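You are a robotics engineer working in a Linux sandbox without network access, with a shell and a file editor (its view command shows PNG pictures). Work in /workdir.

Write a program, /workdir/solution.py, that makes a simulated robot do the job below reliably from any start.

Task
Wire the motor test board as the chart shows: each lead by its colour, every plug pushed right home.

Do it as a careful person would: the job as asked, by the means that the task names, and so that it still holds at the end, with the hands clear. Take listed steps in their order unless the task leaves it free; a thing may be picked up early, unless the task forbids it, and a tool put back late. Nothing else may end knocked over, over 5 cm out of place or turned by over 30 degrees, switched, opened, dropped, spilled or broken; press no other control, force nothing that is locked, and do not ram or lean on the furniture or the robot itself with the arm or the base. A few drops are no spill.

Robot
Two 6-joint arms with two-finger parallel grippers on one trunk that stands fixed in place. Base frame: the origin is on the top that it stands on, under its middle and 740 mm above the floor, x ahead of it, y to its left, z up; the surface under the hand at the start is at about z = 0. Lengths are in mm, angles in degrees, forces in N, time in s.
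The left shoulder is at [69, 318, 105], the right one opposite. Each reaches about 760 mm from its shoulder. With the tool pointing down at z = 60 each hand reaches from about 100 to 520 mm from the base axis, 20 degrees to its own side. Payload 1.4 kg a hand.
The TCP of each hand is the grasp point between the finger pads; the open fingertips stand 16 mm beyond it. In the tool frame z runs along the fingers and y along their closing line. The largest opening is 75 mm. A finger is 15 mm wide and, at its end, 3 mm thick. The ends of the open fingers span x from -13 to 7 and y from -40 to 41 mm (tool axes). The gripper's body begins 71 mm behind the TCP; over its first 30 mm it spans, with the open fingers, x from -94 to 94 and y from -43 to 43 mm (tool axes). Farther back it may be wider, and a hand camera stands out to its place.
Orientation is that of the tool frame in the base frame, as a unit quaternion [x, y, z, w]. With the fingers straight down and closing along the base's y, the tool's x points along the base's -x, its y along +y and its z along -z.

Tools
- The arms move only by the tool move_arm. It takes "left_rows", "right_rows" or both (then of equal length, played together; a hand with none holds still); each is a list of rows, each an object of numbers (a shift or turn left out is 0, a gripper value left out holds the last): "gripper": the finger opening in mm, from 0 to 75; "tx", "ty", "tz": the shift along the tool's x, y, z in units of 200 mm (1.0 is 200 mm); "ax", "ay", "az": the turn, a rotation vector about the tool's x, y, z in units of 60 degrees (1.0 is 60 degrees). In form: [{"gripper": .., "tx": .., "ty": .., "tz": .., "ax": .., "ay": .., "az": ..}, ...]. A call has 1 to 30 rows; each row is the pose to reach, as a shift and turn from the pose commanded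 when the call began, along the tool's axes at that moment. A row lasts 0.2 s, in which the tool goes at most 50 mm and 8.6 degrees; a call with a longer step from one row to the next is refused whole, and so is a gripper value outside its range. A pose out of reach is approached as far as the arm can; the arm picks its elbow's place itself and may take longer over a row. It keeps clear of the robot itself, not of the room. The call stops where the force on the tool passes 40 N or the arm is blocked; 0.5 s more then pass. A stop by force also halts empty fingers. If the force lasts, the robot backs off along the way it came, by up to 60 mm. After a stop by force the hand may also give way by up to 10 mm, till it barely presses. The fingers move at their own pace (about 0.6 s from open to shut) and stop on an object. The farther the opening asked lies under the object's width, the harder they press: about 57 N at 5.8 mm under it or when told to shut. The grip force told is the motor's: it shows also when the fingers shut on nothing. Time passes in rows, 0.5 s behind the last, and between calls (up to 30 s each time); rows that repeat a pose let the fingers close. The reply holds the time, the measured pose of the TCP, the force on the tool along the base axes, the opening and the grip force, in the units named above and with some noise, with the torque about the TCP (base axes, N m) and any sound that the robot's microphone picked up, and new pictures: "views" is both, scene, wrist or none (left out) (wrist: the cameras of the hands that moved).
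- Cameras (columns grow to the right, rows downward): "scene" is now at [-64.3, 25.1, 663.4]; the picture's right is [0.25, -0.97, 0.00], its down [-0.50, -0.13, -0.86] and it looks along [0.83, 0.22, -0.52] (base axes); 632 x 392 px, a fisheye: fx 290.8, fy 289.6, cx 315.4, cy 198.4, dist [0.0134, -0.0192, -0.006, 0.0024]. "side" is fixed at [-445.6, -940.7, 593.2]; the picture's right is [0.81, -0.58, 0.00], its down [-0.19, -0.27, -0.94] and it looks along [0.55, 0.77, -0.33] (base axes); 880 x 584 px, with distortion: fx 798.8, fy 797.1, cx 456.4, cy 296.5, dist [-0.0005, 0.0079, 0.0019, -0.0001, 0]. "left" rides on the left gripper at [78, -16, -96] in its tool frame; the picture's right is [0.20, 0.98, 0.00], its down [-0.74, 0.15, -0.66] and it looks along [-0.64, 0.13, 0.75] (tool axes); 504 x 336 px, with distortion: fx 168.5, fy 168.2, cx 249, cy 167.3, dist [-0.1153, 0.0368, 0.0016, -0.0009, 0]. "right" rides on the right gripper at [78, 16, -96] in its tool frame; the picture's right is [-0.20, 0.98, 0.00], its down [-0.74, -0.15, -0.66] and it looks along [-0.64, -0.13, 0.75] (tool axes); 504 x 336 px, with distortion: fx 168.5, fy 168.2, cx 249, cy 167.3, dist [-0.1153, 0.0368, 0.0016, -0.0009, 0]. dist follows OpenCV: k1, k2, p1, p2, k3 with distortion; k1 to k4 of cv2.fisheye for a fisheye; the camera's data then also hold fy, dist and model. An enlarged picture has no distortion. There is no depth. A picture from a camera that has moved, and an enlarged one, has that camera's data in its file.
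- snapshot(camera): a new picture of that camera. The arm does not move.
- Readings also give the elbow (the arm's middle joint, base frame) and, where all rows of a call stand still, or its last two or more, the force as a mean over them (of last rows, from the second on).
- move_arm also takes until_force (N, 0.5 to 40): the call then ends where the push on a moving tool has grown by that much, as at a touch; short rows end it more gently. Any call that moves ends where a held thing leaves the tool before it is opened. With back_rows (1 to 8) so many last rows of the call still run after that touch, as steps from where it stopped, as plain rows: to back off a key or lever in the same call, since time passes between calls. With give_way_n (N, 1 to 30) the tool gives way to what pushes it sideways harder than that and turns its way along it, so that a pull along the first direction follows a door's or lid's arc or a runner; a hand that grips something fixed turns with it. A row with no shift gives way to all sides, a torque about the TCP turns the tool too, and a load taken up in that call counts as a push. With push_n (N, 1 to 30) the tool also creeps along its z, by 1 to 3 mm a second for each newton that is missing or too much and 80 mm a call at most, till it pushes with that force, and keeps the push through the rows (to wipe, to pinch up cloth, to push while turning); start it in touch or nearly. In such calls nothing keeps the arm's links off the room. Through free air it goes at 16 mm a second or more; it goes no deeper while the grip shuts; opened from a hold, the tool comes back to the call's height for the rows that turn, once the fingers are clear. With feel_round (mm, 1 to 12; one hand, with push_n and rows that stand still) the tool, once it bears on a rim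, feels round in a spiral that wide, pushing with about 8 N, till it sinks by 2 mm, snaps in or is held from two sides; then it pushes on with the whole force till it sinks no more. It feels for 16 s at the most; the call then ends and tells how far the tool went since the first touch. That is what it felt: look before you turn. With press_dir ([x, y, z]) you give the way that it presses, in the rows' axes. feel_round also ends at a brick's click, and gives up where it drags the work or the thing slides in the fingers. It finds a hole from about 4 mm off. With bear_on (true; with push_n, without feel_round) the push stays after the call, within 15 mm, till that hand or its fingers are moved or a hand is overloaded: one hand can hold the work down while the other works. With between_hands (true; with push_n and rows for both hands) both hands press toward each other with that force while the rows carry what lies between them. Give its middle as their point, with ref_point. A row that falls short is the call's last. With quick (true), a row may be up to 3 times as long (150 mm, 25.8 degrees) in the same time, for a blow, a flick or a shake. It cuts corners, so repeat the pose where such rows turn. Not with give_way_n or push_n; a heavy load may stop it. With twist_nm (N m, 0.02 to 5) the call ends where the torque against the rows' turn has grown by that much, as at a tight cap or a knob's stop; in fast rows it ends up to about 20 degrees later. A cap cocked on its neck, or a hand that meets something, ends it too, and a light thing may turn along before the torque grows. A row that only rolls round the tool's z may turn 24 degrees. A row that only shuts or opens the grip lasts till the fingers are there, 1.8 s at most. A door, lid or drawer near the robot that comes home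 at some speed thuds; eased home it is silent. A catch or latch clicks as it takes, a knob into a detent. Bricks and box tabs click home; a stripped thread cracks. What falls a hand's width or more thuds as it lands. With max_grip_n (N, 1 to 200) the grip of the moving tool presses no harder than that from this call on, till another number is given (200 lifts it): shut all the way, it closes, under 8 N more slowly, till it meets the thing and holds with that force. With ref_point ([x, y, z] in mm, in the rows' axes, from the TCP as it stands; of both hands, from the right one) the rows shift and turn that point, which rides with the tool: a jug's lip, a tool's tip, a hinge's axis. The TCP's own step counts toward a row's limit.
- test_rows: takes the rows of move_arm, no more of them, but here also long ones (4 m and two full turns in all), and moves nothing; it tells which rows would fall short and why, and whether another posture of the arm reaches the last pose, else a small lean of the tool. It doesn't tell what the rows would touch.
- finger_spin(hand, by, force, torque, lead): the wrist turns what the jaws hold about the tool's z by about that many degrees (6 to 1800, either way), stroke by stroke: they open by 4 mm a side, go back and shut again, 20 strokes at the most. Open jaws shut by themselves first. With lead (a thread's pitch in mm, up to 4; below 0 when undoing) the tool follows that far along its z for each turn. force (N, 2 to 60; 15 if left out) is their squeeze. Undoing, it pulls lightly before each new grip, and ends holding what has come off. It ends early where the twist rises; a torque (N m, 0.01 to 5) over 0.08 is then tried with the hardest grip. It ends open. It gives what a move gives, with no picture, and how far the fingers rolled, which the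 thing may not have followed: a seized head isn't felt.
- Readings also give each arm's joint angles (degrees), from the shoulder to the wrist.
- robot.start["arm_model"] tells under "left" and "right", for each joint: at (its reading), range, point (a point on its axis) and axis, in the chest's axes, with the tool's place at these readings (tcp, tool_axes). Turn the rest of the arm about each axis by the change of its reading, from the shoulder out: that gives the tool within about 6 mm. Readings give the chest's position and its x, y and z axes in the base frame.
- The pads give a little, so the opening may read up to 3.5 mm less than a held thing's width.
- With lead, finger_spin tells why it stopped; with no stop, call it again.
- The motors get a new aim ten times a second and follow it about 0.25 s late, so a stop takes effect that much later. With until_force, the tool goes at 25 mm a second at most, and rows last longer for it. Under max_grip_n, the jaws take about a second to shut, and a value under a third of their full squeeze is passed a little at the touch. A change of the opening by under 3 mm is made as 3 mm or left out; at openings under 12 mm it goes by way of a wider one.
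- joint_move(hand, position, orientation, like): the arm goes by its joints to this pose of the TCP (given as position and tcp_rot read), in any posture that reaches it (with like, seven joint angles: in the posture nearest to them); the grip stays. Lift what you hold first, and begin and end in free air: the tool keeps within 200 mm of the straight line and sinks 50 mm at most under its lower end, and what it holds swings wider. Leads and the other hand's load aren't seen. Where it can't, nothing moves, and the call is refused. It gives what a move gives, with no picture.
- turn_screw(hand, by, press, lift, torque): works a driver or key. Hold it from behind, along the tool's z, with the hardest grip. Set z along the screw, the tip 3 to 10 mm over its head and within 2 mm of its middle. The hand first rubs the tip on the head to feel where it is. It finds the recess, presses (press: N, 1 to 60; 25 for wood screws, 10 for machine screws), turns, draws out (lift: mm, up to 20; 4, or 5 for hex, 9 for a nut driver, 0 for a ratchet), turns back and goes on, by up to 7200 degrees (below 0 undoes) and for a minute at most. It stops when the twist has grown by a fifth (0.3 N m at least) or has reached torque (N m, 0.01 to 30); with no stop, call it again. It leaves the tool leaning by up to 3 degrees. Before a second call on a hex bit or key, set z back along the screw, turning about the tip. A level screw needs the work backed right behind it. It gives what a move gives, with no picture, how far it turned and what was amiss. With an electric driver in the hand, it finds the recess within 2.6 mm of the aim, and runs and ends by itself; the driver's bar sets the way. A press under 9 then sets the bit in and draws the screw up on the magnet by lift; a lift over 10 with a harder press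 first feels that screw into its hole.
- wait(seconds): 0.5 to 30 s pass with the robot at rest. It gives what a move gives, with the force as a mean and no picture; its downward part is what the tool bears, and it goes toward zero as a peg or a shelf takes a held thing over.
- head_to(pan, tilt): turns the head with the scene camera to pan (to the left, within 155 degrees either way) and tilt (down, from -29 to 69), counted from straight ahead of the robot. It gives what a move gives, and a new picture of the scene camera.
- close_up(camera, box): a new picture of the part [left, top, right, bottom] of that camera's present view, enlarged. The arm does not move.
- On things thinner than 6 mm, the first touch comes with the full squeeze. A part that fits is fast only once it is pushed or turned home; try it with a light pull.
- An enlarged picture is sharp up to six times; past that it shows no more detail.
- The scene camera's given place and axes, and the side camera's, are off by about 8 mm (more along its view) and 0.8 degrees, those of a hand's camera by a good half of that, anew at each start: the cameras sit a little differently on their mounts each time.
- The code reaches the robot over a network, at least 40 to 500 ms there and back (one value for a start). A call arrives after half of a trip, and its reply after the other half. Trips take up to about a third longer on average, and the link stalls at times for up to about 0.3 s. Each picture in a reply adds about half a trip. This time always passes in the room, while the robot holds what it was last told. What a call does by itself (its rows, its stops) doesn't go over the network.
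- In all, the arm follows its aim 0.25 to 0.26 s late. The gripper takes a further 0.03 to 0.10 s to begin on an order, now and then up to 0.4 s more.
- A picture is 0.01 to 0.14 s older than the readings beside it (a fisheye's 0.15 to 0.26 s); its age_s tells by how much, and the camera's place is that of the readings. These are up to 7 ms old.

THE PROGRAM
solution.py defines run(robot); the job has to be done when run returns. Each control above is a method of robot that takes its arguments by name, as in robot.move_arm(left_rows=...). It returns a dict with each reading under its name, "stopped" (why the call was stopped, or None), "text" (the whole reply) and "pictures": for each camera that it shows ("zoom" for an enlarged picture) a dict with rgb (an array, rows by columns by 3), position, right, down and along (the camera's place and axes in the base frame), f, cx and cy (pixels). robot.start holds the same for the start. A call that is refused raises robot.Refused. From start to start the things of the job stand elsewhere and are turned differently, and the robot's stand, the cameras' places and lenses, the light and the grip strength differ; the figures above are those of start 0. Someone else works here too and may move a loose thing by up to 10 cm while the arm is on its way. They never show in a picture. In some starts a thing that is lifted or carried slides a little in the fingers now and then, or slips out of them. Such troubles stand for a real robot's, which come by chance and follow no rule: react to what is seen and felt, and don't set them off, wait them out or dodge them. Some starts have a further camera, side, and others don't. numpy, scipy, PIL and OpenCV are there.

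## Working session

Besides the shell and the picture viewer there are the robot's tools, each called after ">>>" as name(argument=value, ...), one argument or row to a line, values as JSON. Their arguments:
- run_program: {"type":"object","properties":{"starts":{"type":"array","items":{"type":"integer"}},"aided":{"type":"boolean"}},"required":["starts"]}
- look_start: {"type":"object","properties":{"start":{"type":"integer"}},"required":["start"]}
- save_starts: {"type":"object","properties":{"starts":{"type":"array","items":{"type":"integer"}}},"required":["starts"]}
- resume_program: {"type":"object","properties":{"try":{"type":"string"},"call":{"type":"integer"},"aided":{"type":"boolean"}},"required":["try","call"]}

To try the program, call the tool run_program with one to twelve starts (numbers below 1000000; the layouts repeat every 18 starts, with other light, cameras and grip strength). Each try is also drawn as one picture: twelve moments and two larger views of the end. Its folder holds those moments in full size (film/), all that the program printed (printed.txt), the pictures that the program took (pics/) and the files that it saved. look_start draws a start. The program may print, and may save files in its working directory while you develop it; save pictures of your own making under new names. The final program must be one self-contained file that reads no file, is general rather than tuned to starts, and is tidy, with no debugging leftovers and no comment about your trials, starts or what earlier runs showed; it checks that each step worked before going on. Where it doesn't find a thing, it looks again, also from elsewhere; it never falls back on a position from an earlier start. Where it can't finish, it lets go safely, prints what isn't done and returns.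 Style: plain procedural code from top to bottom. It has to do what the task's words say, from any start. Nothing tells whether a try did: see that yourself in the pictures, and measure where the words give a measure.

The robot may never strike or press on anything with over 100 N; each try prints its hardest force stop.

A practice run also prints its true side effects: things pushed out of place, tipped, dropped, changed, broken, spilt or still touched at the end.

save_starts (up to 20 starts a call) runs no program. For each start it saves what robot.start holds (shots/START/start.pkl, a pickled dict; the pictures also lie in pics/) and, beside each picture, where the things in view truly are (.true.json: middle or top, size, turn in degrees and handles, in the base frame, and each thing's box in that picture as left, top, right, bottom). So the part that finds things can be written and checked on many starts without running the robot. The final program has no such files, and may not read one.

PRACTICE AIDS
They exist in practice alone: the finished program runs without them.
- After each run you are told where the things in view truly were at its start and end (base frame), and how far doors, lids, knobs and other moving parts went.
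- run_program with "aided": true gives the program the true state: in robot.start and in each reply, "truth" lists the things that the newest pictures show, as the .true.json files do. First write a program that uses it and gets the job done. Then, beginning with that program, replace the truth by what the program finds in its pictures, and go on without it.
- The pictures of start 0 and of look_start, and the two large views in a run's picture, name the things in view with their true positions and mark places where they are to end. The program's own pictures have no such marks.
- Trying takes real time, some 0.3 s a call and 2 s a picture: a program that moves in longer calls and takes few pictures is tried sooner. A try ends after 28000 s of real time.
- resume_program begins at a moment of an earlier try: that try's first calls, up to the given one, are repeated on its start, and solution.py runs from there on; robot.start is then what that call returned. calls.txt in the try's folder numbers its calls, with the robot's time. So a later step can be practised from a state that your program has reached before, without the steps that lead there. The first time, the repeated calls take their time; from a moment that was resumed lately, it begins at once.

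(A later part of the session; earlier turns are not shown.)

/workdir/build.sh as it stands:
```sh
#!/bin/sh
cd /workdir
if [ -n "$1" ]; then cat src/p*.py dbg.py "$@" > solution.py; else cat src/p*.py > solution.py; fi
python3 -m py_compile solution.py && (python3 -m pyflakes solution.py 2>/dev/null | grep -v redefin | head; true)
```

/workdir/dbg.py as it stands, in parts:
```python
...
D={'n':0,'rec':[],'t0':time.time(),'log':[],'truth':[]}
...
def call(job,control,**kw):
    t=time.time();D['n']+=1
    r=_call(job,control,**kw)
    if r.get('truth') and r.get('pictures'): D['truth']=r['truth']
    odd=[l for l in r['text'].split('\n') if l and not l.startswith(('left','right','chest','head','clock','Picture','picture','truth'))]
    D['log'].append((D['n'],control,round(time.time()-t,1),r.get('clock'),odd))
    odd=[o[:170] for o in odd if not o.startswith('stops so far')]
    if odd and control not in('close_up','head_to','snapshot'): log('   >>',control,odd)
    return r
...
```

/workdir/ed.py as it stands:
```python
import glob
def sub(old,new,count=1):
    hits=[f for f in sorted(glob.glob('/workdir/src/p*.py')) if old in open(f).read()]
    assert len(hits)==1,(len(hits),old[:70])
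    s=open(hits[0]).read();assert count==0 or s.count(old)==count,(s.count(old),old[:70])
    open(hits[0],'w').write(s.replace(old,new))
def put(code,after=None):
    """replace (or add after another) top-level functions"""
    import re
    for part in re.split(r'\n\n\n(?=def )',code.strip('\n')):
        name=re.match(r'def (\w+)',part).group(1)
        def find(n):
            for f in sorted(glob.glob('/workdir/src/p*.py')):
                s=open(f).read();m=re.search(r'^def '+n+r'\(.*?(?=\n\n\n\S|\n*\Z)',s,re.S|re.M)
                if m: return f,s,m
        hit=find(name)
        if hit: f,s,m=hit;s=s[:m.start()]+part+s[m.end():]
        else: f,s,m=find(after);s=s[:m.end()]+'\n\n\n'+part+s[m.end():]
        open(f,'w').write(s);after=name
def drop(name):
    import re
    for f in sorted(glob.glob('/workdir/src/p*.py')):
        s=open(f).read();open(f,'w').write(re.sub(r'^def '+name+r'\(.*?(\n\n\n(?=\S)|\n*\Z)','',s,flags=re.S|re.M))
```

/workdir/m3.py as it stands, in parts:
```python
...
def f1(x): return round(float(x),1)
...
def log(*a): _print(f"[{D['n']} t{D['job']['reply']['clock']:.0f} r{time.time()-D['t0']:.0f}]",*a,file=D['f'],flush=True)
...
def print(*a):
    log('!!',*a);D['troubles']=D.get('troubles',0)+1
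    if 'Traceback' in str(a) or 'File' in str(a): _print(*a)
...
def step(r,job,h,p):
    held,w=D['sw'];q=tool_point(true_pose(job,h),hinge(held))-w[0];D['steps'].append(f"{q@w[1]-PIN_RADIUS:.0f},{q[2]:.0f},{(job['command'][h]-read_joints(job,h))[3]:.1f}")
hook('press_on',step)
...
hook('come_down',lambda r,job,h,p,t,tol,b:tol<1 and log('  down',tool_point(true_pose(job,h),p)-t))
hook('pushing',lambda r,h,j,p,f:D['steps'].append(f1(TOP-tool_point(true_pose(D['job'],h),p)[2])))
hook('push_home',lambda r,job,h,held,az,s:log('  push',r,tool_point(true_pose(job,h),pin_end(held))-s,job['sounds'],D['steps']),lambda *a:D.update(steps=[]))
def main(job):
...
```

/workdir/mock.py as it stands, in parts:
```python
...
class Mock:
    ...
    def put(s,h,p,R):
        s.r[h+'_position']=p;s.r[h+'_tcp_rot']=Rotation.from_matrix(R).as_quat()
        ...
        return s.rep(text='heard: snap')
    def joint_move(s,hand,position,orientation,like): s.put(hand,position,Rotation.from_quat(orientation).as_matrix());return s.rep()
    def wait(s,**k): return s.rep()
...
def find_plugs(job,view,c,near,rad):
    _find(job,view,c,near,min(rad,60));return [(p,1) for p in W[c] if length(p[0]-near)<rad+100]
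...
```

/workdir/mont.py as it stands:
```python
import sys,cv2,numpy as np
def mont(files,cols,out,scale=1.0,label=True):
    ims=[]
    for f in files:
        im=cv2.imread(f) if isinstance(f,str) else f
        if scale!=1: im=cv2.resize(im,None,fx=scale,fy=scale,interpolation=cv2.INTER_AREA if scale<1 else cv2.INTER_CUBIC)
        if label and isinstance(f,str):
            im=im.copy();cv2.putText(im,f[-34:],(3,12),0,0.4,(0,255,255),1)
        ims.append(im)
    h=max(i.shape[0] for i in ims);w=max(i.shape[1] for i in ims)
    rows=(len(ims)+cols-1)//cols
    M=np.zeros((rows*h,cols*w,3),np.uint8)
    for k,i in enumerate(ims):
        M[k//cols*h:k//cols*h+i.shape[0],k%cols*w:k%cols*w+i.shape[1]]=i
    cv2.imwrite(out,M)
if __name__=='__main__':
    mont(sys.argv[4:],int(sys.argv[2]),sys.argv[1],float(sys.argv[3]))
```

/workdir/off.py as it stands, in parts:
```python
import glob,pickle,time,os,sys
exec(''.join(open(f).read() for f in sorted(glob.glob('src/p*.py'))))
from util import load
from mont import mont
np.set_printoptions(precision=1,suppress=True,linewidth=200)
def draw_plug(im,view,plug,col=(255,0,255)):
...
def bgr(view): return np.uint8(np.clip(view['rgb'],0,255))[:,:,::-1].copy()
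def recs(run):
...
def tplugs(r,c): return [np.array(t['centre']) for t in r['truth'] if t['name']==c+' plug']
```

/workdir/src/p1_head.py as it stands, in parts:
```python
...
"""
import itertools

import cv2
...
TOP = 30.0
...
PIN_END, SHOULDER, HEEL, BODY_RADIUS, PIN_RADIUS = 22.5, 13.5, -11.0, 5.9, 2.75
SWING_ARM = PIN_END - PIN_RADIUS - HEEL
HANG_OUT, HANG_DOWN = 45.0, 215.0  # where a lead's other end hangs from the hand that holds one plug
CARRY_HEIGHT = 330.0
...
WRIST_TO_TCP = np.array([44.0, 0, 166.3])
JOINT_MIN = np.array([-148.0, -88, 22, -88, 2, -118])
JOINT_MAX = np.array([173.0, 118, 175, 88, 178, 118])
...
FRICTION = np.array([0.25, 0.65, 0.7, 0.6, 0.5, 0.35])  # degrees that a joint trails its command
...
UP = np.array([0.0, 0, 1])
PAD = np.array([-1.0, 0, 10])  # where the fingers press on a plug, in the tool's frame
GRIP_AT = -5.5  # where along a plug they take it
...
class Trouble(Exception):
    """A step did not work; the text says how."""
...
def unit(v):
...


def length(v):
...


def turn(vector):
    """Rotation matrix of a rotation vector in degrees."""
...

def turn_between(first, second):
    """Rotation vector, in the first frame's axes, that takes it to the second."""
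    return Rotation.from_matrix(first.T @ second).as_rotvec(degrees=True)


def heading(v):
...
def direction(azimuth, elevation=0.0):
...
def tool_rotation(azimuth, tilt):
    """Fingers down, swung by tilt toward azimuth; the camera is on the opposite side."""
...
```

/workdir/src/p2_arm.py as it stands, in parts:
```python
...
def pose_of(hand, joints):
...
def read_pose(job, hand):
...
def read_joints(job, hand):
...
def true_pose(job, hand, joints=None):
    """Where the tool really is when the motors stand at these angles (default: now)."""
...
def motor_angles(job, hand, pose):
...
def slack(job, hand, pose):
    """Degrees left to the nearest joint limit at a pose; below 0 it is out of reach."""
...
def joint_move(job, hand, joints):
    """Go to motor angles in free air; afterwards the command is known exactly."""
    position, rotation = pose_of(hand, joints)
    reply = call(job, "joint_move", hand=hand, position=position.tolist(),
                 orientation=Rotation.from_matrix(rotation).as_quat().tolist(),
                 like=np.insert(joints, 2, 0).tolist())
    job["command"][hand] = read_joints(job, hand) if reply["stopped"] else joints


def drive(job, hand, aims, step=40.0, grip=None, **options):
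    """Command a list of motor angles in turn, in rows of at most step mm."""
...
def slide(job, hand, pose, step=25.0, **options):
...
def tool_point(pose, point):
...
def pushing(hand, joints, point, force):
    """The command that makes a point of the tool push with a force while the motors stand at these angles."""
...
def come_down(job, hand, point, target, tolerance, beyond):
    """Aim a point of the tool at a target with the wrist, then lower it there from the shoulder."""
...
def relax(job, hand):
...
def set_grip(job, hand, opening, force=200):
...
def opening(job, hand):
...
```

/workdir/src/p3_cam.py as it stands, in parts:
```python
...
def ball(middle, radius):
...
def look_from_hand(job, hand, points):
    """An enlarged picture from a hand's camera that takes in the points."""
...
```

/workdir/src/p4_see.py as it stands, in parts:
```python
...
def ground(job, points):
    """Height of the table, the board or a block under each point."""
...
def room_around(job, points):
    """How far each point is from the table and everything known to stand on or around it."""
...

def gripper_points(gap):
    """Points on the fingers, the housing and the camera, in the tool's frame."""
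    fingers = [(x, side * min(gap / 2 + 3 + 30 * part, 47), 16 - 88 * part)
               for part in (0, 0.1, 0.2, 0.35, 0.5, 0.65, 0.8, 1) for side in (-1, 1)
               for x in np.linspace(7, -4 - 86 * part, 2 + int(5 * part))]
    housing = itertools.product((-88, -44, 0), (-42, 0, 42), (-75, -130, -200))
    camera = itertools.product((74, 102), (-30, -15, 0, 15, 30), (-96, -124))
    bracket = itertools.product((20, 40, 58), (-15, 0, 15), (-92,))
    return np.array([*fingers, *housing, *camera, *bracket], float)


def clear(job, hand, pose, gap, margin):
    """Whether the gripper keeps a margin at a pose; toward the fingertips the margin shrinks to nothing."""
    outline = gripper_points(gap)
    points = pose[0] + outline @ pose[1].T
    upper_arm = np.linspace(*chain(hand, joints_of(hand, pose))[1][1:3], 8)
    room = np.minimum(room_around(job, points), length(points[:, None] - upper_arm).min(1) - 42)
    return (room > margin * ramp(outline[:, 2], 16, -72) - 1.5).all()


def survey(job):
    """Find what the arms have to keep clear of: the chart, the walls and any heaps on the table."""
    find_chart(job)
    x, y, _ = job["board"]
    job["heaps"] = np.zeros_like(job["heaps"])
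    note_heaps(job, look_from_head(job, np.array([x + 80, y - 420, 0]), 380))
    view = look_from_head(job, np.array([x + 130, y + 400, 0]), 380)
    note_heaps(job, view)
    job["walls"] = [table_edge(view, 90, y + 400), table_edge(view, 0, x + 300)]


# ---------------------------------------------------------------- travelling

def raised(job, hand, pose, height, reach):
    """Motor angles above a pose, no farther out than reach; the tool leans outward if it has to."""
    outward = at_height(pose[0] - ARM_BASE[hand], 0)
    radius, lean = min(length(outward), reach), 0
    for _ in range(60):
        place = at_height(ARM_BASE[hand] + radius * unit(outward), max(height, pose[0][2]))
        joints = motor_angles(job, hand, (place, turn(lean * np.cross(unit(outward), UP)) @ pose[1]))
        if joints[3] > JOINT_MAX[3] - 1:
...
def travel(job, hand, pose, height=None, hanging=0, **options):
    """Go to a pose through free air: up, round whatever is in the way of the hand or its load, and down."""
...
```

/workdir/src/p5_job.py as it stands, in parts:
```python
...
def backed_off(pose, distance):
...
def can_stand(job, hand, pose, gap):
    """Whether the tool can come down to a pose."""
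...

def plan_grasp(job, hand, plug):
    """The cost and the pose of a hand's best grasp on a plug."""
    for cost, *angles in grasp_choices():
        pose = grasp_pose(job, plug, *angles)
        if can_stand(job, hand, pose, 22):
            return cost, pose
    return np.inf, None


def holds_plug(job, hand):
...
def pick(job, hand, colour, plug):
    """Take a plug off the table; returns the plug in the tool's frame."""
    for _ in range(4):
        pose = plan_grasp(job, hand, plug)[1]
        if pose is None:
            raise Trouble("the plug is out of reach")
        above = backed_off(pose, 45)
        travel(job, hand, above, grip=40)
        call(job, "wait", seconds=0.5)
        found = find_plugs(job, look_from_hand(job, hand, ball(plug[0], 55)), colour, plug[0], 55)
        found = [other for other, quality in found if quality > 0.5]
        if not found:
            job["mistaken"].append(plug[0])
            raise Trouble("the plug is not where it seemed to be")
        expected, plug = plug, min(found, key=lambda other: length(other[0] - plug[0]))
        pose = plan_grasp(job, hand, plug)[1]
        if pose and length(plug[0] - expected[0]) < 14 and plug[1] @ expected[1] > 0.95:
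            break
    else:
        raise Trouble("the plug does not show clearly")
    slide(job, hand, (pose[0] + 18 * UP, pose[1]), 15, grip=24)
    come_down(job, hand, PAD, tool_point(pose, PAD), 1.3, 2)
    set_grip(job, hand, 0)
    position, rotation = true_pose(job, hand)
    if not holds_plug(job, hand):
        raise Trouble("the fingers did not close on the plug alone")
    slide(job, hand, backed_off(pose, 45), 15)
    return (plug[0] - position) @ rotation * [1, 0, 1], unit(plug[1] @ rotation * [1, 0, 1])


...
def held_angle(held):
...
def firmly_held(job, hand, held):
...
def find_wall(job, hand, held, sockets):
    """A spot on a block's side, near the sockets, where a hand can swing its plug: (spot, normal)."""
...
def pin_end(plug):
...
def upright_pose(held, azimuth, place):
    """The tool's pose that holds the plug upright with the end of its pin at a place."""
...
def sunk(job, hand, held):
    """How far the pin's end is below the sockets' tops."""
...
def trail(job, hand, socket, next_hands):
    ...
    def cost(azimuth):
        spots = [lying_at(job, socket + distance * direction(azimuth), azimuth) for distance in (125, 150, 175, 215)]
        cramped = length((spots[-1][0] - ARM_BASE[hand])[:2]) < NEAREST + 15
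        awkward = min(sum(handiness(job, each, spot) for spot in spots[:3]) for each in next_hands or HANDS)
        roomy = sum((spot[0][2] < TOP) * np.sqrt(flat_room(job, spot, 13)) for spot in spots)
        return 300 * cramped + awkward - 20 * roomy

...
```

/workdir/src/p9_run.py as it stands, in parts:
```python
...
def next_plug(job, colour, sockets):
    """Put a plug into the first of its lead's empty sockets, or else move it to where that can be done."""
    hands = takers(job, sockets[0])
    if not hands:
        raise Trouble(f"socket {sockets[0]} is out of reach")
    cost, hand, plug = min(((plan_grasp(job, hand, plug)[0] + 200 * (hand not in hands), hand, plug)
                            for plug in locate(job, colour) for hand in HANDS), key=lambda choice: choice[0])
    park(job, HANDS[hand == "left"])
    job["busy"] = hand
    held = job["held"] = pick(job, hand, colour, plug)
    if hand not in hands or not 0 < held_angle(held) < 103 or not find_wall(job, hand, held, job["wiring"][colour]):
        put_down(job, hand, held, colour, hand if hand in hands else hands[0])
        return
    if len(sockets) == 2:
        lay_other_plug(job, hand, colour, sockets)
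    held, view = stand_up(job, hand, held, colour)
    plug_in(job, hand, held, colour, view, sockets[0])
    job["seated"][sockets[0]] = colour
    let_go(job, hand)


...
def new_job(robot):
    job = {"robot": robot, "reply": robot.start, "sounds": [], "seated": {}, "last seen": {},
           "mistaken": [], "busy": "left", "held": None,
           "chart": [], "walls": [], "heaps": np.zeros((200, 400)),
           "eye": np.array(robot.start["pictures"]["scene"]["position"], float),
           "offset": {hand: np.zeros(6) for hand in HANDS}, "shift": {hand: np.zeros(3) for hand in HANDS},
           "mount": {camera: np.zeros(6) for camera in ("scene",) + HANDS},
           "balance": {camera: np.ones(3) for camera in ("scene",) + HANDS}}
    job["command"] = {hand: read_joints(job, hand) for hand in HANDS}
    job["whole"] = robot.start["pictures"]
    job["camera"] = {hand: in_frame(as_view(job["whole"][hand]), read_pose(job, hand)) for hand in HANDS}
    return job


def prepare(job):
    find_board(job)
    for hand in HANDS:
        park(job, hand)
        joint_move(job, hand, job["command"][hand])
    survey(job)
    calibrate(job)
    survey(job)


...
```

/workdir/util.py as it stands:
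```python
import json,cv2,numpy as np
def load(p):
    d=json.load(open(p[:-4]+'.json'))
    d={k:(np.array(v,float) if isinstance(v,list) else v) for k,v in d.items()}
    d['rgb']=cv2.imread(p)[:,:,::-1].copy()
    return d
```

```bash
cd /workdir && cut -c1-175 runs/025_start0/log.txt | sed 's/ t[0-9]* r[0-9]*\]//' | tail -5; for s in 6 9; do echo == $s; cut -c1-175 runs/025_start$s/log.txt | sed 's/ t[0-9]* r[0-9]*\]//' | grep -v "see [13]\|laid"| head -48; done
```

```text
[323  picked left [-6.8  0.   8.9] 75 10.5
[325   held [-6.4 -0.1  9. ] 75.0 exp 75.3 0.72 10.5 [([75, -33, 59], 56), ([115, -35, 44], 3)]
[337    >> move_arm ['stopped in row 1 (left hand): the held thing left the tool; the commanded pose is now the measured one']
[337 !! green lead: stopped in row 1 (left hand): the held thing left the tool; the commanded pose is now the measured one
[341 == green ['3']
== 6
[64 cal 0.52 [325.1 -68.1   0.8] ['left', 'right'] [1, 6, 6]
[71 == yellow ['B', '2']
[78   see 55 [([170, 526, 6], -99, 1.1), ([129, 534, 6], -100, 1.09)]
[84  picked left [-4.   0.   7.6] 85 10.5
[88   held [-4.3 -0.3  7.7] 82.3 exp 84.8 0.62 10.5 [([78, 35, 52], 55), ([40, 198, 7], 83)]
[98   swung at [59 30 21] 1 23,17,1.1 20,23,1.9 12,26,1.6 4,32,1.2 1,32,1.9
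[99   held [-5.4 -1.   6.2] 32.2 exp 23.0 0.68 10.1 [([69, 32, 64], 13), ([41, 200, 7], 83)]
[107   swung at [59 30 21] 1 5,27,0.4 1,28,1.4
[108   held [-5.6 -1.   6.2] 28.6 exp 23.0 0.63 9.9 [([69, 33, 60], 9), ([41, 200, 7], 83)]
[114   held [-5.3 -0.9  6.7] 27.1 exp 28.6 0.57 9.9 [([112, 25, 53], 6), ([52, 200, 7], 83)]
[114   touch az -41 hinge [-6.3 -0.6  8.6] socket off [-1.5  3.5] 0.46
[123   down [-1.   1.9 -0.1]
[130   down [ 0.1 -1.9 -0.8]
[135    >> move_arm ['heard: snap', 'stopped in row 2 (left hand): the arm was blocked; the commanded pose is now the measured one']
[135 !! yellow lead: stopped in row 2 (left hand): the arm was blocked; the commanded pose is now the measured one
[137    >> move_arm ['heard: pop']
[141  put down [100 250   6]
[142 == yellow ['B', '2']
[148   see 55 [([51, 203, 6], -104, 1.08)]
[154  picked left [-6.1  0.   6.7] 64 10.3
[159   held [-4.9 -0.4  6.8] 66.5 exp 64.3 0.63 10.3 [([64, 203, 8], 81), ([69, 38, 48], 48)]
[172   swung at [59 30 21] 1 20,14,-0.1 15,18,1.4 8,26,1.7 -1,30,2.0
[173   held [-5.5 -0.6  6.1] 25.2 exp 23.0 0.77 10.1 [([66, 197, 8], 82), ([61, 40, 50], 7)]
[182   held [-5.6 -0.6  6. ] 25.4 exp 25.2 0.43 10.1 [([116, 160, 18], 93), ([105, 33, 49], 38)]
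[182   touch az -41 hinge [-2.  -1.6 -0.6] socket off [-1.7  5.2] 0.45
[191   down [-1.6 -2.5 -0.1]
[196   down [ 0.7 -0.6 -0. ]
[198   down [ 0.7  0.3 -1. ]
[202    >> move_arm ['stopped in row 3 (left hand): the arm was blocked (hand on something outside); the commanded pose is now the measured one']
[202 !! yellow lead: stopped in row 3 (left hand): the arm was blocked (hand on something outside); the commanded pose is now the measured one
[208  put down [100 250   6]
[209 == yellow ['B', '2']
[215   see 55 [([73, 273, 6], -100, 0.94)]
[225 !! yellow lead: the fingers did not close on the plug alone
[229 == yellow ['B', '2']
[235   see 55 [([72, 276, 7], -101, 0.92)]
[245 !! yellow lead: the fingers did not close on the plug alone
[249 == yellow ['B', '2']
== 9
[64 cal 0.51 [333.6 -10.4  -1.1] ['left', 'right'] [1, 6, 6]
[71 == yellow ['B', '2']
[78   see 55 [([169, 420, 6], -93, 1.08), ([129, 421, 6], -94, 1.08)]
[83  picked left [-6.6  0.   7.8] 74 10.4
[87   held [-6.2 -0.3  7.9] 73.0 exp 74.3 0.69 10.4 [([86, 29, 52], 53), ([40, 192, 7], 83)]
[101   swung at [59 30 21] -1 22,15,-0.8 19,26,-0.1 16,28,1.8 13,29,2.7 7,29,3.0 0,32,2.6
[102   held [-7.4 -0.5  5.9] 29.6 exp 23.0 0.7 9.9 [([79, 29, 66], 9), ([41, 193, 7], 84)]
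[106   held [-7.5 -0.5  5.9] 29.9 exp 29.6 0.75 9.9 [([125, 23, 53], 1), ([46, 194, 7], 84)]
[106   touch az -35 hinge [-8.7 -0.3  8.2] socket off [-3.2  2.1] 0.46
[109   down [-0.6 -0.  -1.1]
[111    >> move_arm ['heard: snap']
[115    >> move_arm ['stopped in row 1 (left hand): the arm was blocked; the commanded pose is now the measured one']
[115 !! yellow lead: stopped in row 1 (left hand): the arm was blocked; the commanded pose is now the measured one
[117    >> move_arm ['heard: pop']
[120  put down [100 250   6]
[121 == yellow ['B', '2']
[127   see 55 [([37, 202, 6], -111, 1.04)]
[133  picked left [-5.2  0.   6.8] 64 9.9
[137   held [-5.2 -0.2  6.9] 62.8 exp 64.3 0.73 9.9 [([64, 194, 8], 80), ([78, 31, 48], 43)]
[148   swung at [59 30 21] -1 18,16,0.1 13,19,1.6 6,26,2.1 -1,30,2.5
[149   held [-6.2 -0.6  5.9] 35.8 exp 23.0 0.67 9.9 [([67, 189, 8], 80), ([71, 35, 51], 12)]
[159   swung at [59 30 21] -1 10,25,0.2 3,26,1.5 -2,26,2.0
[160   held [-5.1 -0.1  8.1] 18.3 exp 23.0 0.71 9.9 [([67, 189, 8], 80), ([70, 34, 48], 8)]
[164   held [-4.9 -0.   8.1] 17.8 exp 18.3 0.64 9.9 [([72, 197, 8], 79), ([119, 25, 53], 10)]
[164   touch az -35 hinge [-4.  -0.2  6.3] socket off [-5.8  4.9] 0.44
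[170   down [ 2.2 -0.7 -2.3]
[175    >> move_arm ['stopped in row 1 (left hand): the arm was blocked; the commanded pose is now the measured one']
[175 !! yellow lead: stopped in row 1 (left hand): the arm was blocked; the commanded pose is now the measured one
[180  put down [100 250   6]
[181 == yellow ['B', '2']
[187   see 55 [([51, 294, 7], -175, 1.05)]
[193  picked left [-7.3  0.   7.4] 81 10.7
[197   held [-6.7 -0.3  7.8] 78.2 exp 81.2 0.69 10.7 [([13, 187, 13], 59), ([82, 31, 45], 55)]
[210   swung at [59 30 21] -1 27,20,-0.4 23,20,2.0 19,20,2.5 17,23,3.5 6,27,2.3 1,30,2.4
[211   held [-7.2 -0.2  7.1] 35.0 exp 23.0 0.65 10.4 [([13, 195, 8], 80), ([71, 35, 53], 16)]
[220   swung at [59 30 21] -1 10,24,0.6 2,24,1.3
[221   held [-7.6 -0.5  6.7] 39.4 exp 23.0 0.72 10.4 [([18, 197, 8], 81), ([74, 32, 49], 15)]
[230   swung at [59 30 21] -1 10,24,0.4 2,25,1.0
[231   held [-7.3 -0.2  7.3] 32.0 exp 23.0 0.77 10.4 [([19, 197, 8], 81), ([73, 32, 48], 15)]
[235    >> move_arm ['stopped in row 1 (left hand): the arm was blocked; the commanded pose is now the measured one']
[235 !! yellow lead: stopped in row 1 (left hand): the arm was blocked; the commanded pose is now the measured one
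[240  put down [100 250   6]
[241 == yellow ['B', '2']
[247   see 55 [([105, 269, 6], -149, 0.94)]
[253  picked left [-7.1  0.  13. ] 80 9.9
[257   held [-6.9 -0.1 13.3] 80.9 exp 79.5 0.87 9.9 [([38, 185, 13], 58), ([95, 24, 64], 55)]
[271   swung at [59 30 21] -1 29,18,3.5 27,22,5.0 25,23,6.3 23,24,6.9 10,25,4.7 6,30,5.4 -2,32,4.5
[272   held [-8.2 -0.2  9.3] 13.6 exp 23.0 0.78 9.6 [([39, 192, 8], 81), ([87, 24, 72], 11)]
```

```bash
cd /workdir && cat > t1.py <<'E'
exec(open('off.py').read())
for r in recs('025_start2'):
    if r['kind']=='hand':
        j=r['job'];print(r['n'],'cmd',j['command']['left'],'ik',read_joints(j,'left'),'read',np.delete(j['reply']['left_joint angles'],2),read_pose(j,'left')[0])
print(j['offset'],j['shift'],j['mount'])
import pickle
print([ (a['range']) for a in pickle.load(open('shots/2/start.pkl','rb'))['arm_model']['left']['joints']])
E
python3 t1.py; sed -n 72,90p runs/025_start2/calls.txt | tr '\n' ';'
```

```text
77 cmd [-29.7  61.6  23.8  78.   89.6  38.6] ik [-30.1  59.1  26.9  75.7  89.2  38.1] read [-30.   59.6  26.   76.2  89.2  38.1] [532.9 539.6  78.6]
80 cmd [-26.6  61.4  23.9  74.2 101.2  35.9] ik [-26.7  58.5  27.6  71.6 100.9  36. ] read [-26.7  58.8  27.1  72.  100.9  36.1] [543.5 550.   81.8]
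98 cmd [-29.7  61.3  24.4  77.7  90.   40.3] ik [-29.9  59.7  27.   76.6  89.6  40.1] read [-29.9  59.4  27.8  76.1  89.6  40. ] [530.4 536.8  72.1]
112 cmd [-31.2  57.3  32.1  73.5  86.9  26.4] ik [-31.6  55.2  38.6  61.8  86.2  25.8] read [-31.6  55.4  38.3  62.1  86.1  25.8] [542.3 561.   65.4]
126 cmd [-28.4  52.7  41.8  73.5  95.5  34.2] ik [-28.9  52.1  45.3  64.   95.2  33.4] read [-28.9  52.1  45.4  63.9  95.1  33.4] [521.  543.9  53.8]
{'left': array([-0.7, -0.8,  0.2,  3.6,  0.2, -2.3]), 'right': array([-0.3, -0.6, -0.6,  3.1, -0.3, -2.8])} {'left': array([ 8. , -7.4, -5.1]), 'right': array([ 4.6,  0.7, -3.5])} {'scene': array([-4.5,  7. , -3.5,  0.5,  0.1,  0.6]), 'left': array([-1.8, -2.6, -3. , -0.2,  0.8, -0.2]), 'right': array([-2.2, -1.5, 10.3, -0.5,  0.3, -0.1])}
72 102.0 s close_up;73 103.6 s head_to;74 103.7 s close_up;75 108.0 s move_arm;76 109.1 s wait;77 109.1 s close_up;78 110.7 s move_arm;79 111.7 s wait;80 111.8 s close_up;81 113.2 s move_arm;82 114.1 s move_arm;83 114.9 s move_arm;84 115.8 s move_arm;85 116.6 s move_arm;86 117.4 s move_arm;87 118.8 s move_arm;88 119.7 s move_arm;89 120.5 s move_arm;90 121.5 s move_arm;Traceback (most recent call last):
  File "/workdir/t1.py", line 7, in <module>
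    print([ (a['range']) for a in pickle.load(open('shots/2/start.pkl','rb'))['arm_model']['left']['joints']])
                                  ~~~~~~~~~~~~~~~~~~~~~~~~~~~~~~~~~~~~~~~~~~~~~~~~~~~~~~~~~~~~~~~~^^^^^^^^^^
KeyError: 'joints'
```

```bash
cd /workdir && cat > t1.py <<'E'
exec(open('off.py').read())
ims=[]
for r in list(recs('025_start2'))+list(recs('024_start2')):
    if r['kind']=='hand' and r['n']<100:
        j=r['job'];print(r['n'],'cmd',j['command']['left'],'read',np.delete(j['reply']['left_joint angles'],2),j['reply']['left_ft_force'],r['view']['place'])
        ims.append(bgr(r['view']))
mont(ims[:6],3,'v/a.png',.6)
import pickle
print([ (a['range']) for a in pickle.load(open('shots/2/start.pkl','rb'))['arm_model']['left'].values() if isinstance(a,dict)], pickle.load(open('shots/2/start.pkl','rb'))['arm_model']['left'].get('range'))
E
python3 t1.py
```

```text
77 cmd [-29.7  61.6  23.8  78.   89.6  38.6] read [-30.   59.6  26.   76.2  89.2  38.1] [-12.8, -7.6, -3.5] [485.3 437.3 148.9]
80 cmd [-26.6  61.4  23.9  74.2 101.2  35.9] read [-26.7  58.8  27.1  72.  100.9  36.1] [-12.7, -6.0, -2.9] [494.5 434.7 131.6]
98 cmd [-29.7  61.3  24.4  77.7  90.   40.3] read [-29.9  59.4  27.8  76.1  89.6  40. ] [-8.7, -4.6, -4.7] [487.8 434.6 145.1]
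76 cmd [-29.9  60.3  26.2  76.8  89.5  37.3] read [-30.1  57.5  30.6  73.7  89.1  36.8] [-15.3, -9.3, -4.7] [482.1 437.7 146.7]
78 cmd [-25.4  52.4  40.6  62.2 105.2  37.2] read [-25.6  53.   40.1  62.3 105.   37.2] [11.3, 5.7, 3.8] [500.  431.6 117.1]
80 cmd [-31.   61.4  23.5  77.7  88.3  34. ] read [-30.8  59.3  24.9  75.8  88.6  34.1] [-12.4, -9.0, -3.3] [478.5 446.2 153.9]
82 cmd [-25.   51.4  44.5  56.  109.6  39.5] read [-25.2  52.6  43.2  56.8 109.2  39.2] [12.9, 5.3, 3.2] [512.5 438.5 101.7]
91 cmd [-29.8  60.   26.7  76.6  89.6  37.6] read [-30.4  58.1  28.5  74.4  89.1  37. ] [-2.5, -0.7, -1.2] [483.8 440.7 150.1]
[] [[-148.0, 173.0], [-88.0, 118.0], [0.0, 0.0], [2.0, 175.0], [-88.0, 88.0], [2.0, 178.0], [-118.0, 118.0]]
```

View /workdir/v/a.png

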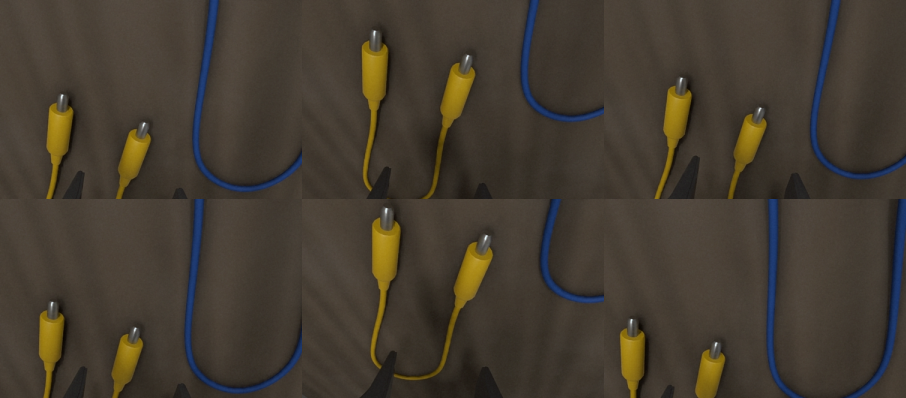

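```bash
cd /workdir && cat > t1.py <<'E'
exec(open('off.py').read())
for r in list(recs('025_start2'))+list(recs('024_start2')):
    if r['kind']=='hand' and r['n']<135:
        j=r['job'];p=true_pose(j,'left');P=p[0]+gripper_points(40)@p[1].T;k=room_around(j,P).argmin()
        f=find_plugs(j,r['view'],'yellow',r['near'],55)
        print(r['n'],p[0],'tilt',-p[1][:,2]*57,'maxy',P[:,1].max().round(),'maxx',P[:,0].max().round(),min((q[0][0]-t for q in f[:1] for t in tplugs(r,'yellow')),key=length,default=None),j['reply']['left_ft_torque'])
print(j['walls'])
E
python3 t1.py; ls runs/025_start2/film
```

```text
77 [520.7 530.2  67.7] tilt [-12.   -6.5  55.3] maxy 623.0 maxx 582.0 [ 2.9 10.1  2.3] [0.05, -0.16, -0.05]
80 [530.6 541.4  69.9] tilt [-10.1 -17.5  53.3] maxy 616.0 maxx 598.0 [-7.4  2.3 -0. ] [0.03, -0.15, -0.02]
98 [518.2 527.3  61.7] tilt [-10.4  -6.   55.7] maxy 620.0 maxx 580.0 [-4.9  5.4  0.3] [-0.02, -0.11, -0.01]
112 [529.9 551.4  52.6] tilt [-18.2  -7.3  53.5] maxy 642.0 maxx 591.0 [-13.1  -1.1  -0.1] [-0.01, -0.09, -0.04]
126 [508.  534.3  43.2] tilt [ -9.4 -11.5  55. ] maxy 619.0 maxx 578.0 [-12.8  -0.4  -1.7] [0.02, -0.06, -0.03]
76 [519.1 529.9  64.6] tilt [-12.   -6.4  55.4] maxy 623.0 maxx 581.0 [ 6.1 15.6  2.9] [0.07, -0.12, 0.03]
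78 [534.3 543.3  62.8] tilt [-10.2 -21.6  51.7] maxy 610.0 maxx 599.0 [-10.9   0.2  -0.1] [-0.01, 0.06, 0.0]
80 [520.9 538.4  74.5] tilt [-13.5  -6.9  54.9] maxy 630.0 maxx 582.0 [14.7 30.7 -0.1] [0.2, -0.17, 0.04]
82 [542.4 555.6  57.1] tilt [-10.6 -26.   49.6] maxy 613.0 maxx 602.0 None [-0.05, 0.04, -0.06]
91 [520.9 533.6  69. ] tilt [-12.5  -6.8  55.2] maxy 626.0 maxx 581.0 [13.  26.8  1.2] [0.02, -0.07, 0.05]
100 [557.8 502.2  57.3] tilt [ -9.6 -22.2  51.6] maxy 568.0 maxx 621.0 [-2.1  7.5  1.1] [-0.03, 0.04, -0.08]
102 [564.5 513.6  59. ] tilt [-13.3 -25.1  49.4] maxy 573.0 maxx 625.0 [-12.4  -2.2   0. ] [-0.01, 0.02, 0.01]
104 [554.3 506.   69.7] tilt [-11.5 -22.1  51.3] maxy 572.0 maxx 617.0 [-12.1  -0.2   0.1] [0.09, -0.04, 0.0]
118 [558.5 503.1  65.8] tilt [-10.6 -22.4  51.3] maxy 568.0 maxx 620.0 [-12.5  -1.7  -0. ] [0.1, -0.08, 0.05]
134 [555.1 505.9  67. ] tilt [-10.4 -22.6  51.3] maxy 570.0 maxx 616.0 [-12.2  -4.4   0.3] [-0.02, -0.1, -0.08]
[(array([-0.1,  1. ,  0. ]), np.float64(676.9518194306978)), (array([1., 0., 0.]), np.float64(745.7892679459984))]
00_0s.png
01_11s.png
02_24s.png
03_43s.png
04_67s.png
05_86s.png
06_99s.png
07_109s.png
08_129s.png
09_149s.png
10_178s.png
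11_195s.png
```

View /workdir/runs/025_start2/film.png

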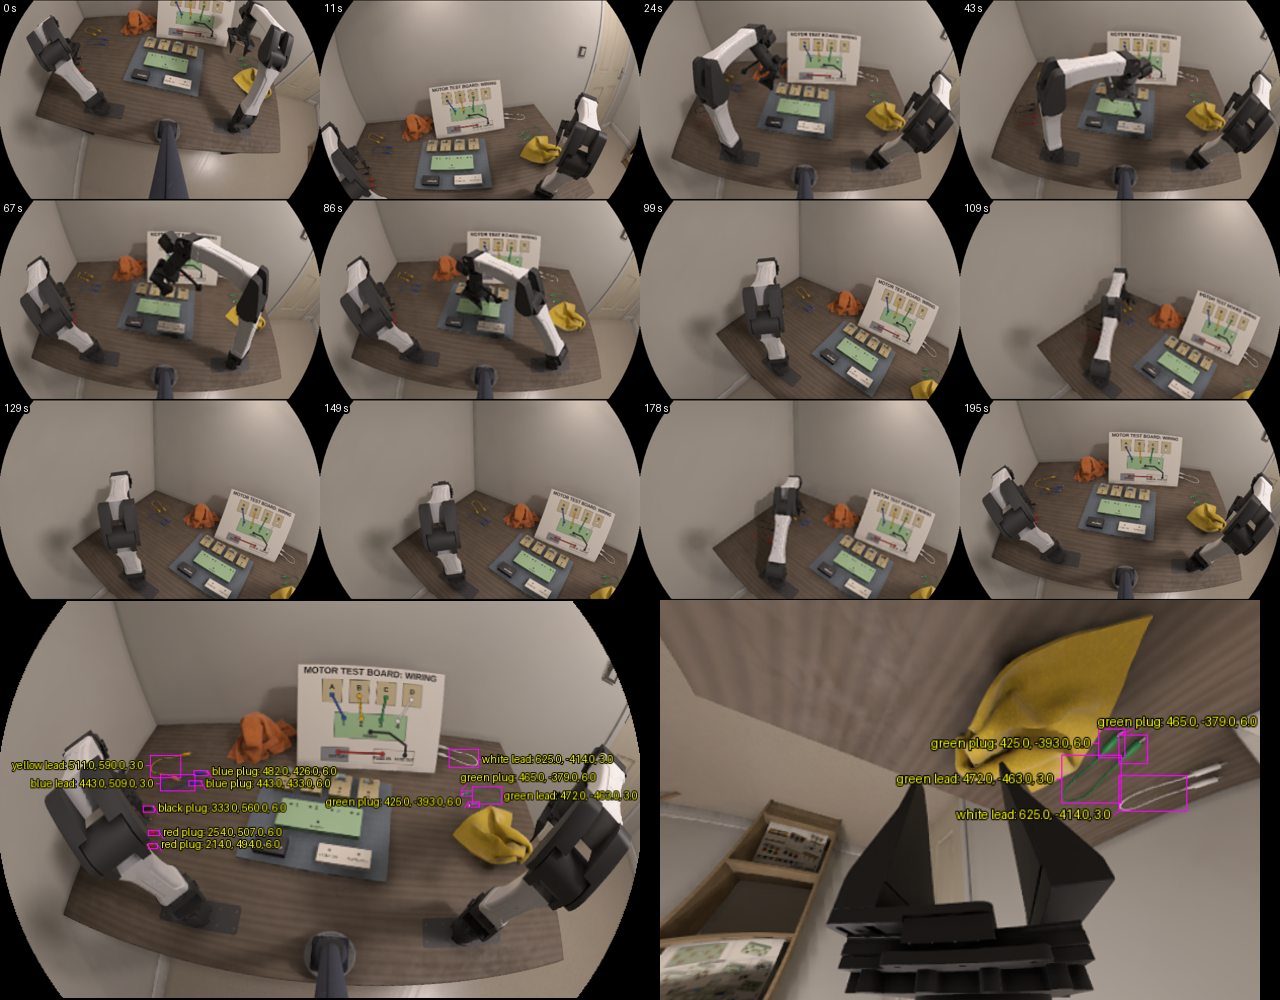

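```bash
cd /workdir
cat > e.py <<'E'
from ed import *
sub('JOINT_MIN = np.array([-148.0, -88, 22,','JOINT_MIN = np.array([-148.0, -88, 37,')
put('''
def anchor(job, hand):
    """Command the arm by its joints to stay where it is; afterwards the command is known exactly."""
    joints = job["command"][hand] = read_joints(job, hand)
    position, rotation = pose_of(hand, joints)
    with contextlib.suppress(Trouble):
        call(job, "joint_move", hand=hand, position=position.tolist(),
             orientation=Rotation.from_matrix(rotation).as_quat().tolist(), like=np.insert(joints, 2, 0).tolist())


def settle(job, hand):
    """Let the arm come to rest in free air and see that it stands where it was told to."""
    call(job, "wait", seconds=0.5)
    if (np.abs(job["command"][hand] - read_joints(job, hand)) > 1.5 * FRICTION + 0.5).any():
        anchor(job, hand)


def call(job, control, **arguments):
    try:
        reply = getattr(job["robot"], control)(**arguments)
    except job["robot"].Refused as refusal:
        raise Trouble(f"{control} was refused: {refusal}") from None
    if "left_position" in reply:
        job["reply"] = reply
    for line in reply["text"].splitlines():
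        if line.startswith("heard"):
            job["sounds"] += re.findall("snap|pop", line)
    return reply
''','call')
drop('joint_move')
sub('import itertools\n','import contextlib\nimport itertools\nimport re\n')
sub('''            job["command"][hand] = read_joints(job, hand)
            raise Trouble(reply["stopped"])''','''            anchor(job, hand)
            raise Trouble(reply["stopped"])''')
sub('joint_move(job, hand, job["command"][hand])','anchor(job, hand)')
sub('''            call(job, "wait", seconds=0.5)
            view = look_from_hand''','''            settle(job, hand)
            view = look_from_hand''')
put('''
def gripper_points(gap):
    """Points on the fingers, the housing and the camera, in the tool's frame."""
    fingers = [(x, side * min(gap / 2 + 3 + 30 * part, 47), 16 - 88 * part)
               for part in (0, 0.07, 0.14, 0.2, 0.35, 0.5, 0.65, 0.8, 1) for side in (-1, 1)
               for x in np.linspace(7, -4 - 86 * part, 6)]
    housing = itertools.product((-88, -44, 0), (-42, 0, 42), (-75, -130, -200))
    camera = itertools.product((74, 102), (-30, -15, 0, 15, 30), (-96, -124))
    bracket = itertools.product((20, 40, 58), (-15, 0, 15), (-92,))
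    return np.array([*fingers, *housing, *camera, *bracket], float)


def grasp_pose(job, plug, tilt, roll=0, twist=0, along=GRIP_AT):
    """The tool's pose with its pads on a lying plug and its tips on what the plug lies on."""
    azimuth = heading(plug[1]) + 180 + twist
    rotation = turn(roll * direction(azimuth)) @ tool_rotation(azimuth, tilt)
    grip = plug[0] + along * plug[1]
    corners = grip + (list(itertools.product((-3, 5), (-4, 4), (16,))) - PAD) @ rotation.T
    floor = np.clip(ground(job, corners).max(), grip[2] - BODY_RADIUS, grip[2] - 3)
    return grip - rotation @ PAD + (floor - corners[:, 2].min()) * UP, rotation


def grasp_choices(job, hand, plug):
    """(cost, pose, room between the fingers) of the grasps within reach.

    From a cost of 200 on, a grasp is only good for moving the plug.
    """
    for tilt, roll, twist, flip in itertools.product(range(-25, 46, 7), (0, 9, -9, 18, -18, 28, -28),
                                                     (0, 15, -15, 30, -30, 45, -45), (0, 180)):
        for along in (GRIP_AT, 4, 12, -13):
            pose = grasp_pose(job, plug, tilt, roll, twist + flip, along)
            if along == GRIP_AT and slack(job, hand, pose) < 2:
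                break
            angle = held_angle((None, plug[1] @ pose[1]))
            usable = 0 < angle < 100 and abs(twist) <= 30 and along == GRIP_AT
            cost = roll ** 2 / 6 + 1.5 * abs(twist) + (tilt + 25 if usable else 200 + abs(tilt) + abs(along))
            cost += 120 * sum(length(pose[0] - other[0]) < 8 and length(turn_between(pose[1], other[1])) < 20
                              for other in job["failed grasps"])
            for gap, risk in ((28, 0), (22, 20), (16, 100), (9, 250)):
                yield cost + risk, pose, gap


def plan_grasp(job, hand, plug):
    """The best of a hand's grasp choices that has room."""
    for cost, pose, gap in sorted(grasp_choices(job, hand, plug), key=lambda choice: choice[0]):
        if can_stand(job, hand, pose, gap):
            return cost, pose, gap
    return np.inf, None, None


def pick(job, hand, colour, plug):
    """Take a plug off the table; returns the plug in the tool's frame."""
    _, pose, gap = plan_grasp(job, hand, plug)
    for _ in range(4):
        if pose is None:
            raise Trouble("the plug is out of reach")
        planned = pose
        travel(job, hand, backed_off(pose, 45), grip=40)
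        settle(job, hand)
        found = find_plugs(job, look_from_hand(job, hand, ball(plug[0], 55)), colour, plug[0], 55)
        found = [other for other, quality in found if quality > 0.45]
        if not found:
            job["mistaken"].append(plug[0])
            raise Trouble("the plug is not where it seemed to be")
        plug = min(found, key=lambda other: length(other[0] - plug[0]))
        _, pose, gap = plan_grasp(job, hand, plug, planned)
        if pose and length(pose[0] - planned[0]) < 15 and length(turn_between(pose[1], planned[1])) < 18:
            break
    else:
        raise Trouble("the plug does not show clearly")
    slide(job, hand, (pose[0] + 22 * UP, pose[1]), 15, grip=np.clip(gap - 2, 18, 24))
    come_down(job, hand, PAD, tool_point(pose, PAD), 1.3, 4)
    set_grip(job, hand, 0)
    position, rotation = true_pose(job, hand)
    if not holds_plug(job, hand):
        job["failed grasps"].append(pose)
        raise Trouble("the fingers did not close on the plug alone")
    job["held"] = (plug[0] - position) @ rotation * [1, 0, 1], unit(plug[1] @ rotation * [1, 0, 1])
    slide(job, hand, backed_off(pose, 45), 15)
    return job["held"]


def push_home(job, hand, held, azimuth, place):
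    """Push down on a pin that rests at a place, and once more after it snaps in; returns whether it is home."""
    job["sounds"].clear()
    home = motor_angles(job, hand, upright_pose(held, azimuth, place - 9 * UP))
    with contextlib.suppress(Trouble):
        for force in (8, 17, 22, 26, 29):
            snapped = bool(job["sounds"])
            drive(job, hand, [pushing(hand, home, pin_end(held), -force * UP)], step=10)
            if snapped and force > 20 or sunk(job, hand, held) < 3:
                break
    drive(job, hand, [pushing(hand, home, pin_end(held), -3 * UP)], step=15)
    relax(job, hand)
    return job["sounds"][-1:] == ["snap"] and sunk(job, hand, held) > 6
''')
sub('''def plan_grasp(job, hand, plug):
    """The best of a hand's grasp choices that has room."""
    for cost, pose, gap in sorted(grasp_choices(job, hand, plug), key=lambda choice: choice[0]):
''','''def plan_grasp(job, hand, plug, like=None):
    """The best of a hand's grasp choices that has room; rather one that is like a given pose."""
    def rank(choice):
        return choice[0] + (length(turn_between(like[1], choice[1][1])) if like else 0)

    for cost, pose, gap in sorted(grasp_choices(job, hand, plug), key=rank):
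''')
sub('''    held = job["held"] = pick(job, hand, colour, plug)
    if hand not in hands or not 0 < held_angle(held) < 103 or not find_wall(job, hand, held, job["wiring"][colour]):
''','''    held = pick(job, hand, colour, plug)
    if not (hand in hands and firmly_held(job, hand, held) and find_wall(job, hand, held, job["wiring"][colour])):
''')
sub('''    return Rotation.from_matrix(first.T @ second).as_rotvec(degrees=True)''','''    return np.degrees(cv2.Rodrigues(first.T @ second)[0].ravel())''')
E
python3 e.py
python3 - <<'E'
s=open('/workdir/dbg.py').read()
s=s.replace("log('   >>',control,odd)","log('   >>',odd,[f.name for f in traceback.extract_stack()[-7:-1] if f.name not in('g','drive','move')] if odd!=['heard: snap'] else '')")
open('/workdir/dbg.py','w').write(s)
s=open('/workdir/m3.py').read()
s=s.replace("D['steps'].append(f1(TOP-tool_point(true_pose(D['job'],h),p)[2])))","D['steps'].append(f\"{TOP-tool_point(true_pose(D['job'],h),p)[2]:.1f}/{D['job']['reply'][h+'_ft_force'][2]:.0f}\"))\nhook('anchor',before=lambda job,h:log('  anchor',h,job['command'][h]-read_joints(job,h)))\nhook('plan_grasp',lambda r,job,h,p,like=None:like and r[1] and log('  plan',h,round(r[0]),r[2],read_joints(job,h).round()))")
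s=s.replace("job['sounds'],D['steps'])","job['sounds'],*D['steps'])").replace("[3]:.1f}\")","[3]:.1f},{opening(job,h)}\")")
open('/workdir/m3.py','w').write(s)
E
python3 - <<'E'
import cv2,numpy as np
from scipy.spatial.transform import Rotation as R
for a in (1e-7,1e-6,1e-5,1e-4,1e-3,3.1): 
    m=R.from_rotvec([a*.6,a*.8,0]).as_matrix();print(a,cv2.Rodrigues(m)[0].ravel())
E
OMP_NUM_THREADS=1 python3 mock.py 023 && ./build.sh m3.py
```

```text
1e-07 [0. 0. 0.]
1e-06 [0. 0. 0.]
1e-05 [0. 0. 0.]
0.0001 [ 5.99999998e-05  7.99999998e-05 -2.06795153e-25]
0.001 [0.0006 0.0008 0.    ]
3.1 [1.86 2.48 0.  ]
Traceback (most recent call last):
  File "/workdir/mock.py", line 40, in <module>
    for c in lead_order(job): out.append('| '+c);wire(job,c)
                                                 ~~~~^^^^^^^
  File "<string>", line 1474, in wire
  File "<string>", line 1435, in next_plug
  File "<string>", line 1435, in <genexpr>
  File "<string>", line 1046, in plan_grasp
  File "<string>", line 1036, in grasp_choices
KeyError: 'failed grasps'
```

```bash
cd /workdir && cat > e.py <<'E'
from ed import *
sub('"mistaken": [], "busy"','"mistaken": [], "failed grasps": [], "busy"')
sub('for distance in (125, 150, 175, 215)]','for distance in (135, 155, 180, 215)]')
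sub('HANG_OUT, HANG_DOWN = 45.0,','HANG_OUT, HANG_DOWN = 55.0,')
E
python3 e.py; OMP_NUM_THREADS=1 python3 mock.py 023 && ./build.sh m3.py
```

```text
023_start0 [323.2 202.6  -0.1] 12 991 cpu 26 | yellow l91 lay[ 27 159] l64 | green r66 put[ -99 -320] l66 lay[  28 -159] l66 | blue l94 lay[100 263] l66 | white r66 put[ -99 -320] l66 lay[  41 -244] l66 | black l91 lay[-218  -77] l62 | red l83 lay[-118  232] l65
023_start2 [310.1  48.8  -5.7] 12 979 cpu 26 | yellow l112 put[100 320] l66 lay[ 28 159] l70 | green r71 lay[  40 -167] l67 | blue l72 lay[ 85 260] l65 | white r-45 put[ 100 -320] r65 lay[  40 -243] r69 | black l78 lay[ -88 -257] r61 | red l63 lay[-24 232] l65
023_start6 [325.  -68.4   0.9] 12 976 cpu 25 | yellow l84 lay[ 17 150] r66 | green r72 lay[  39 -166] r70 | blue l66 lay[ 87 261] l71 | white r-45 put[  99 -320] r66 lay[  52 -250] r64 | black l65 lay[-135 -244] r60 | red l62 lay[-23 231] l64
023_start9 [333.6 -10.5  -1.2] 12 920 cpu 24 | yellow l79 lay[ 38 166] r67 | green r72 lay[  17 -151] r76 | blue l65 lay[128 263] l65 | white r118 put[  99 -320] r65 lay[  72 -257] r64 | black l63 lay[-221 -111] r62 | red l69 lay[-28 233] l64
```

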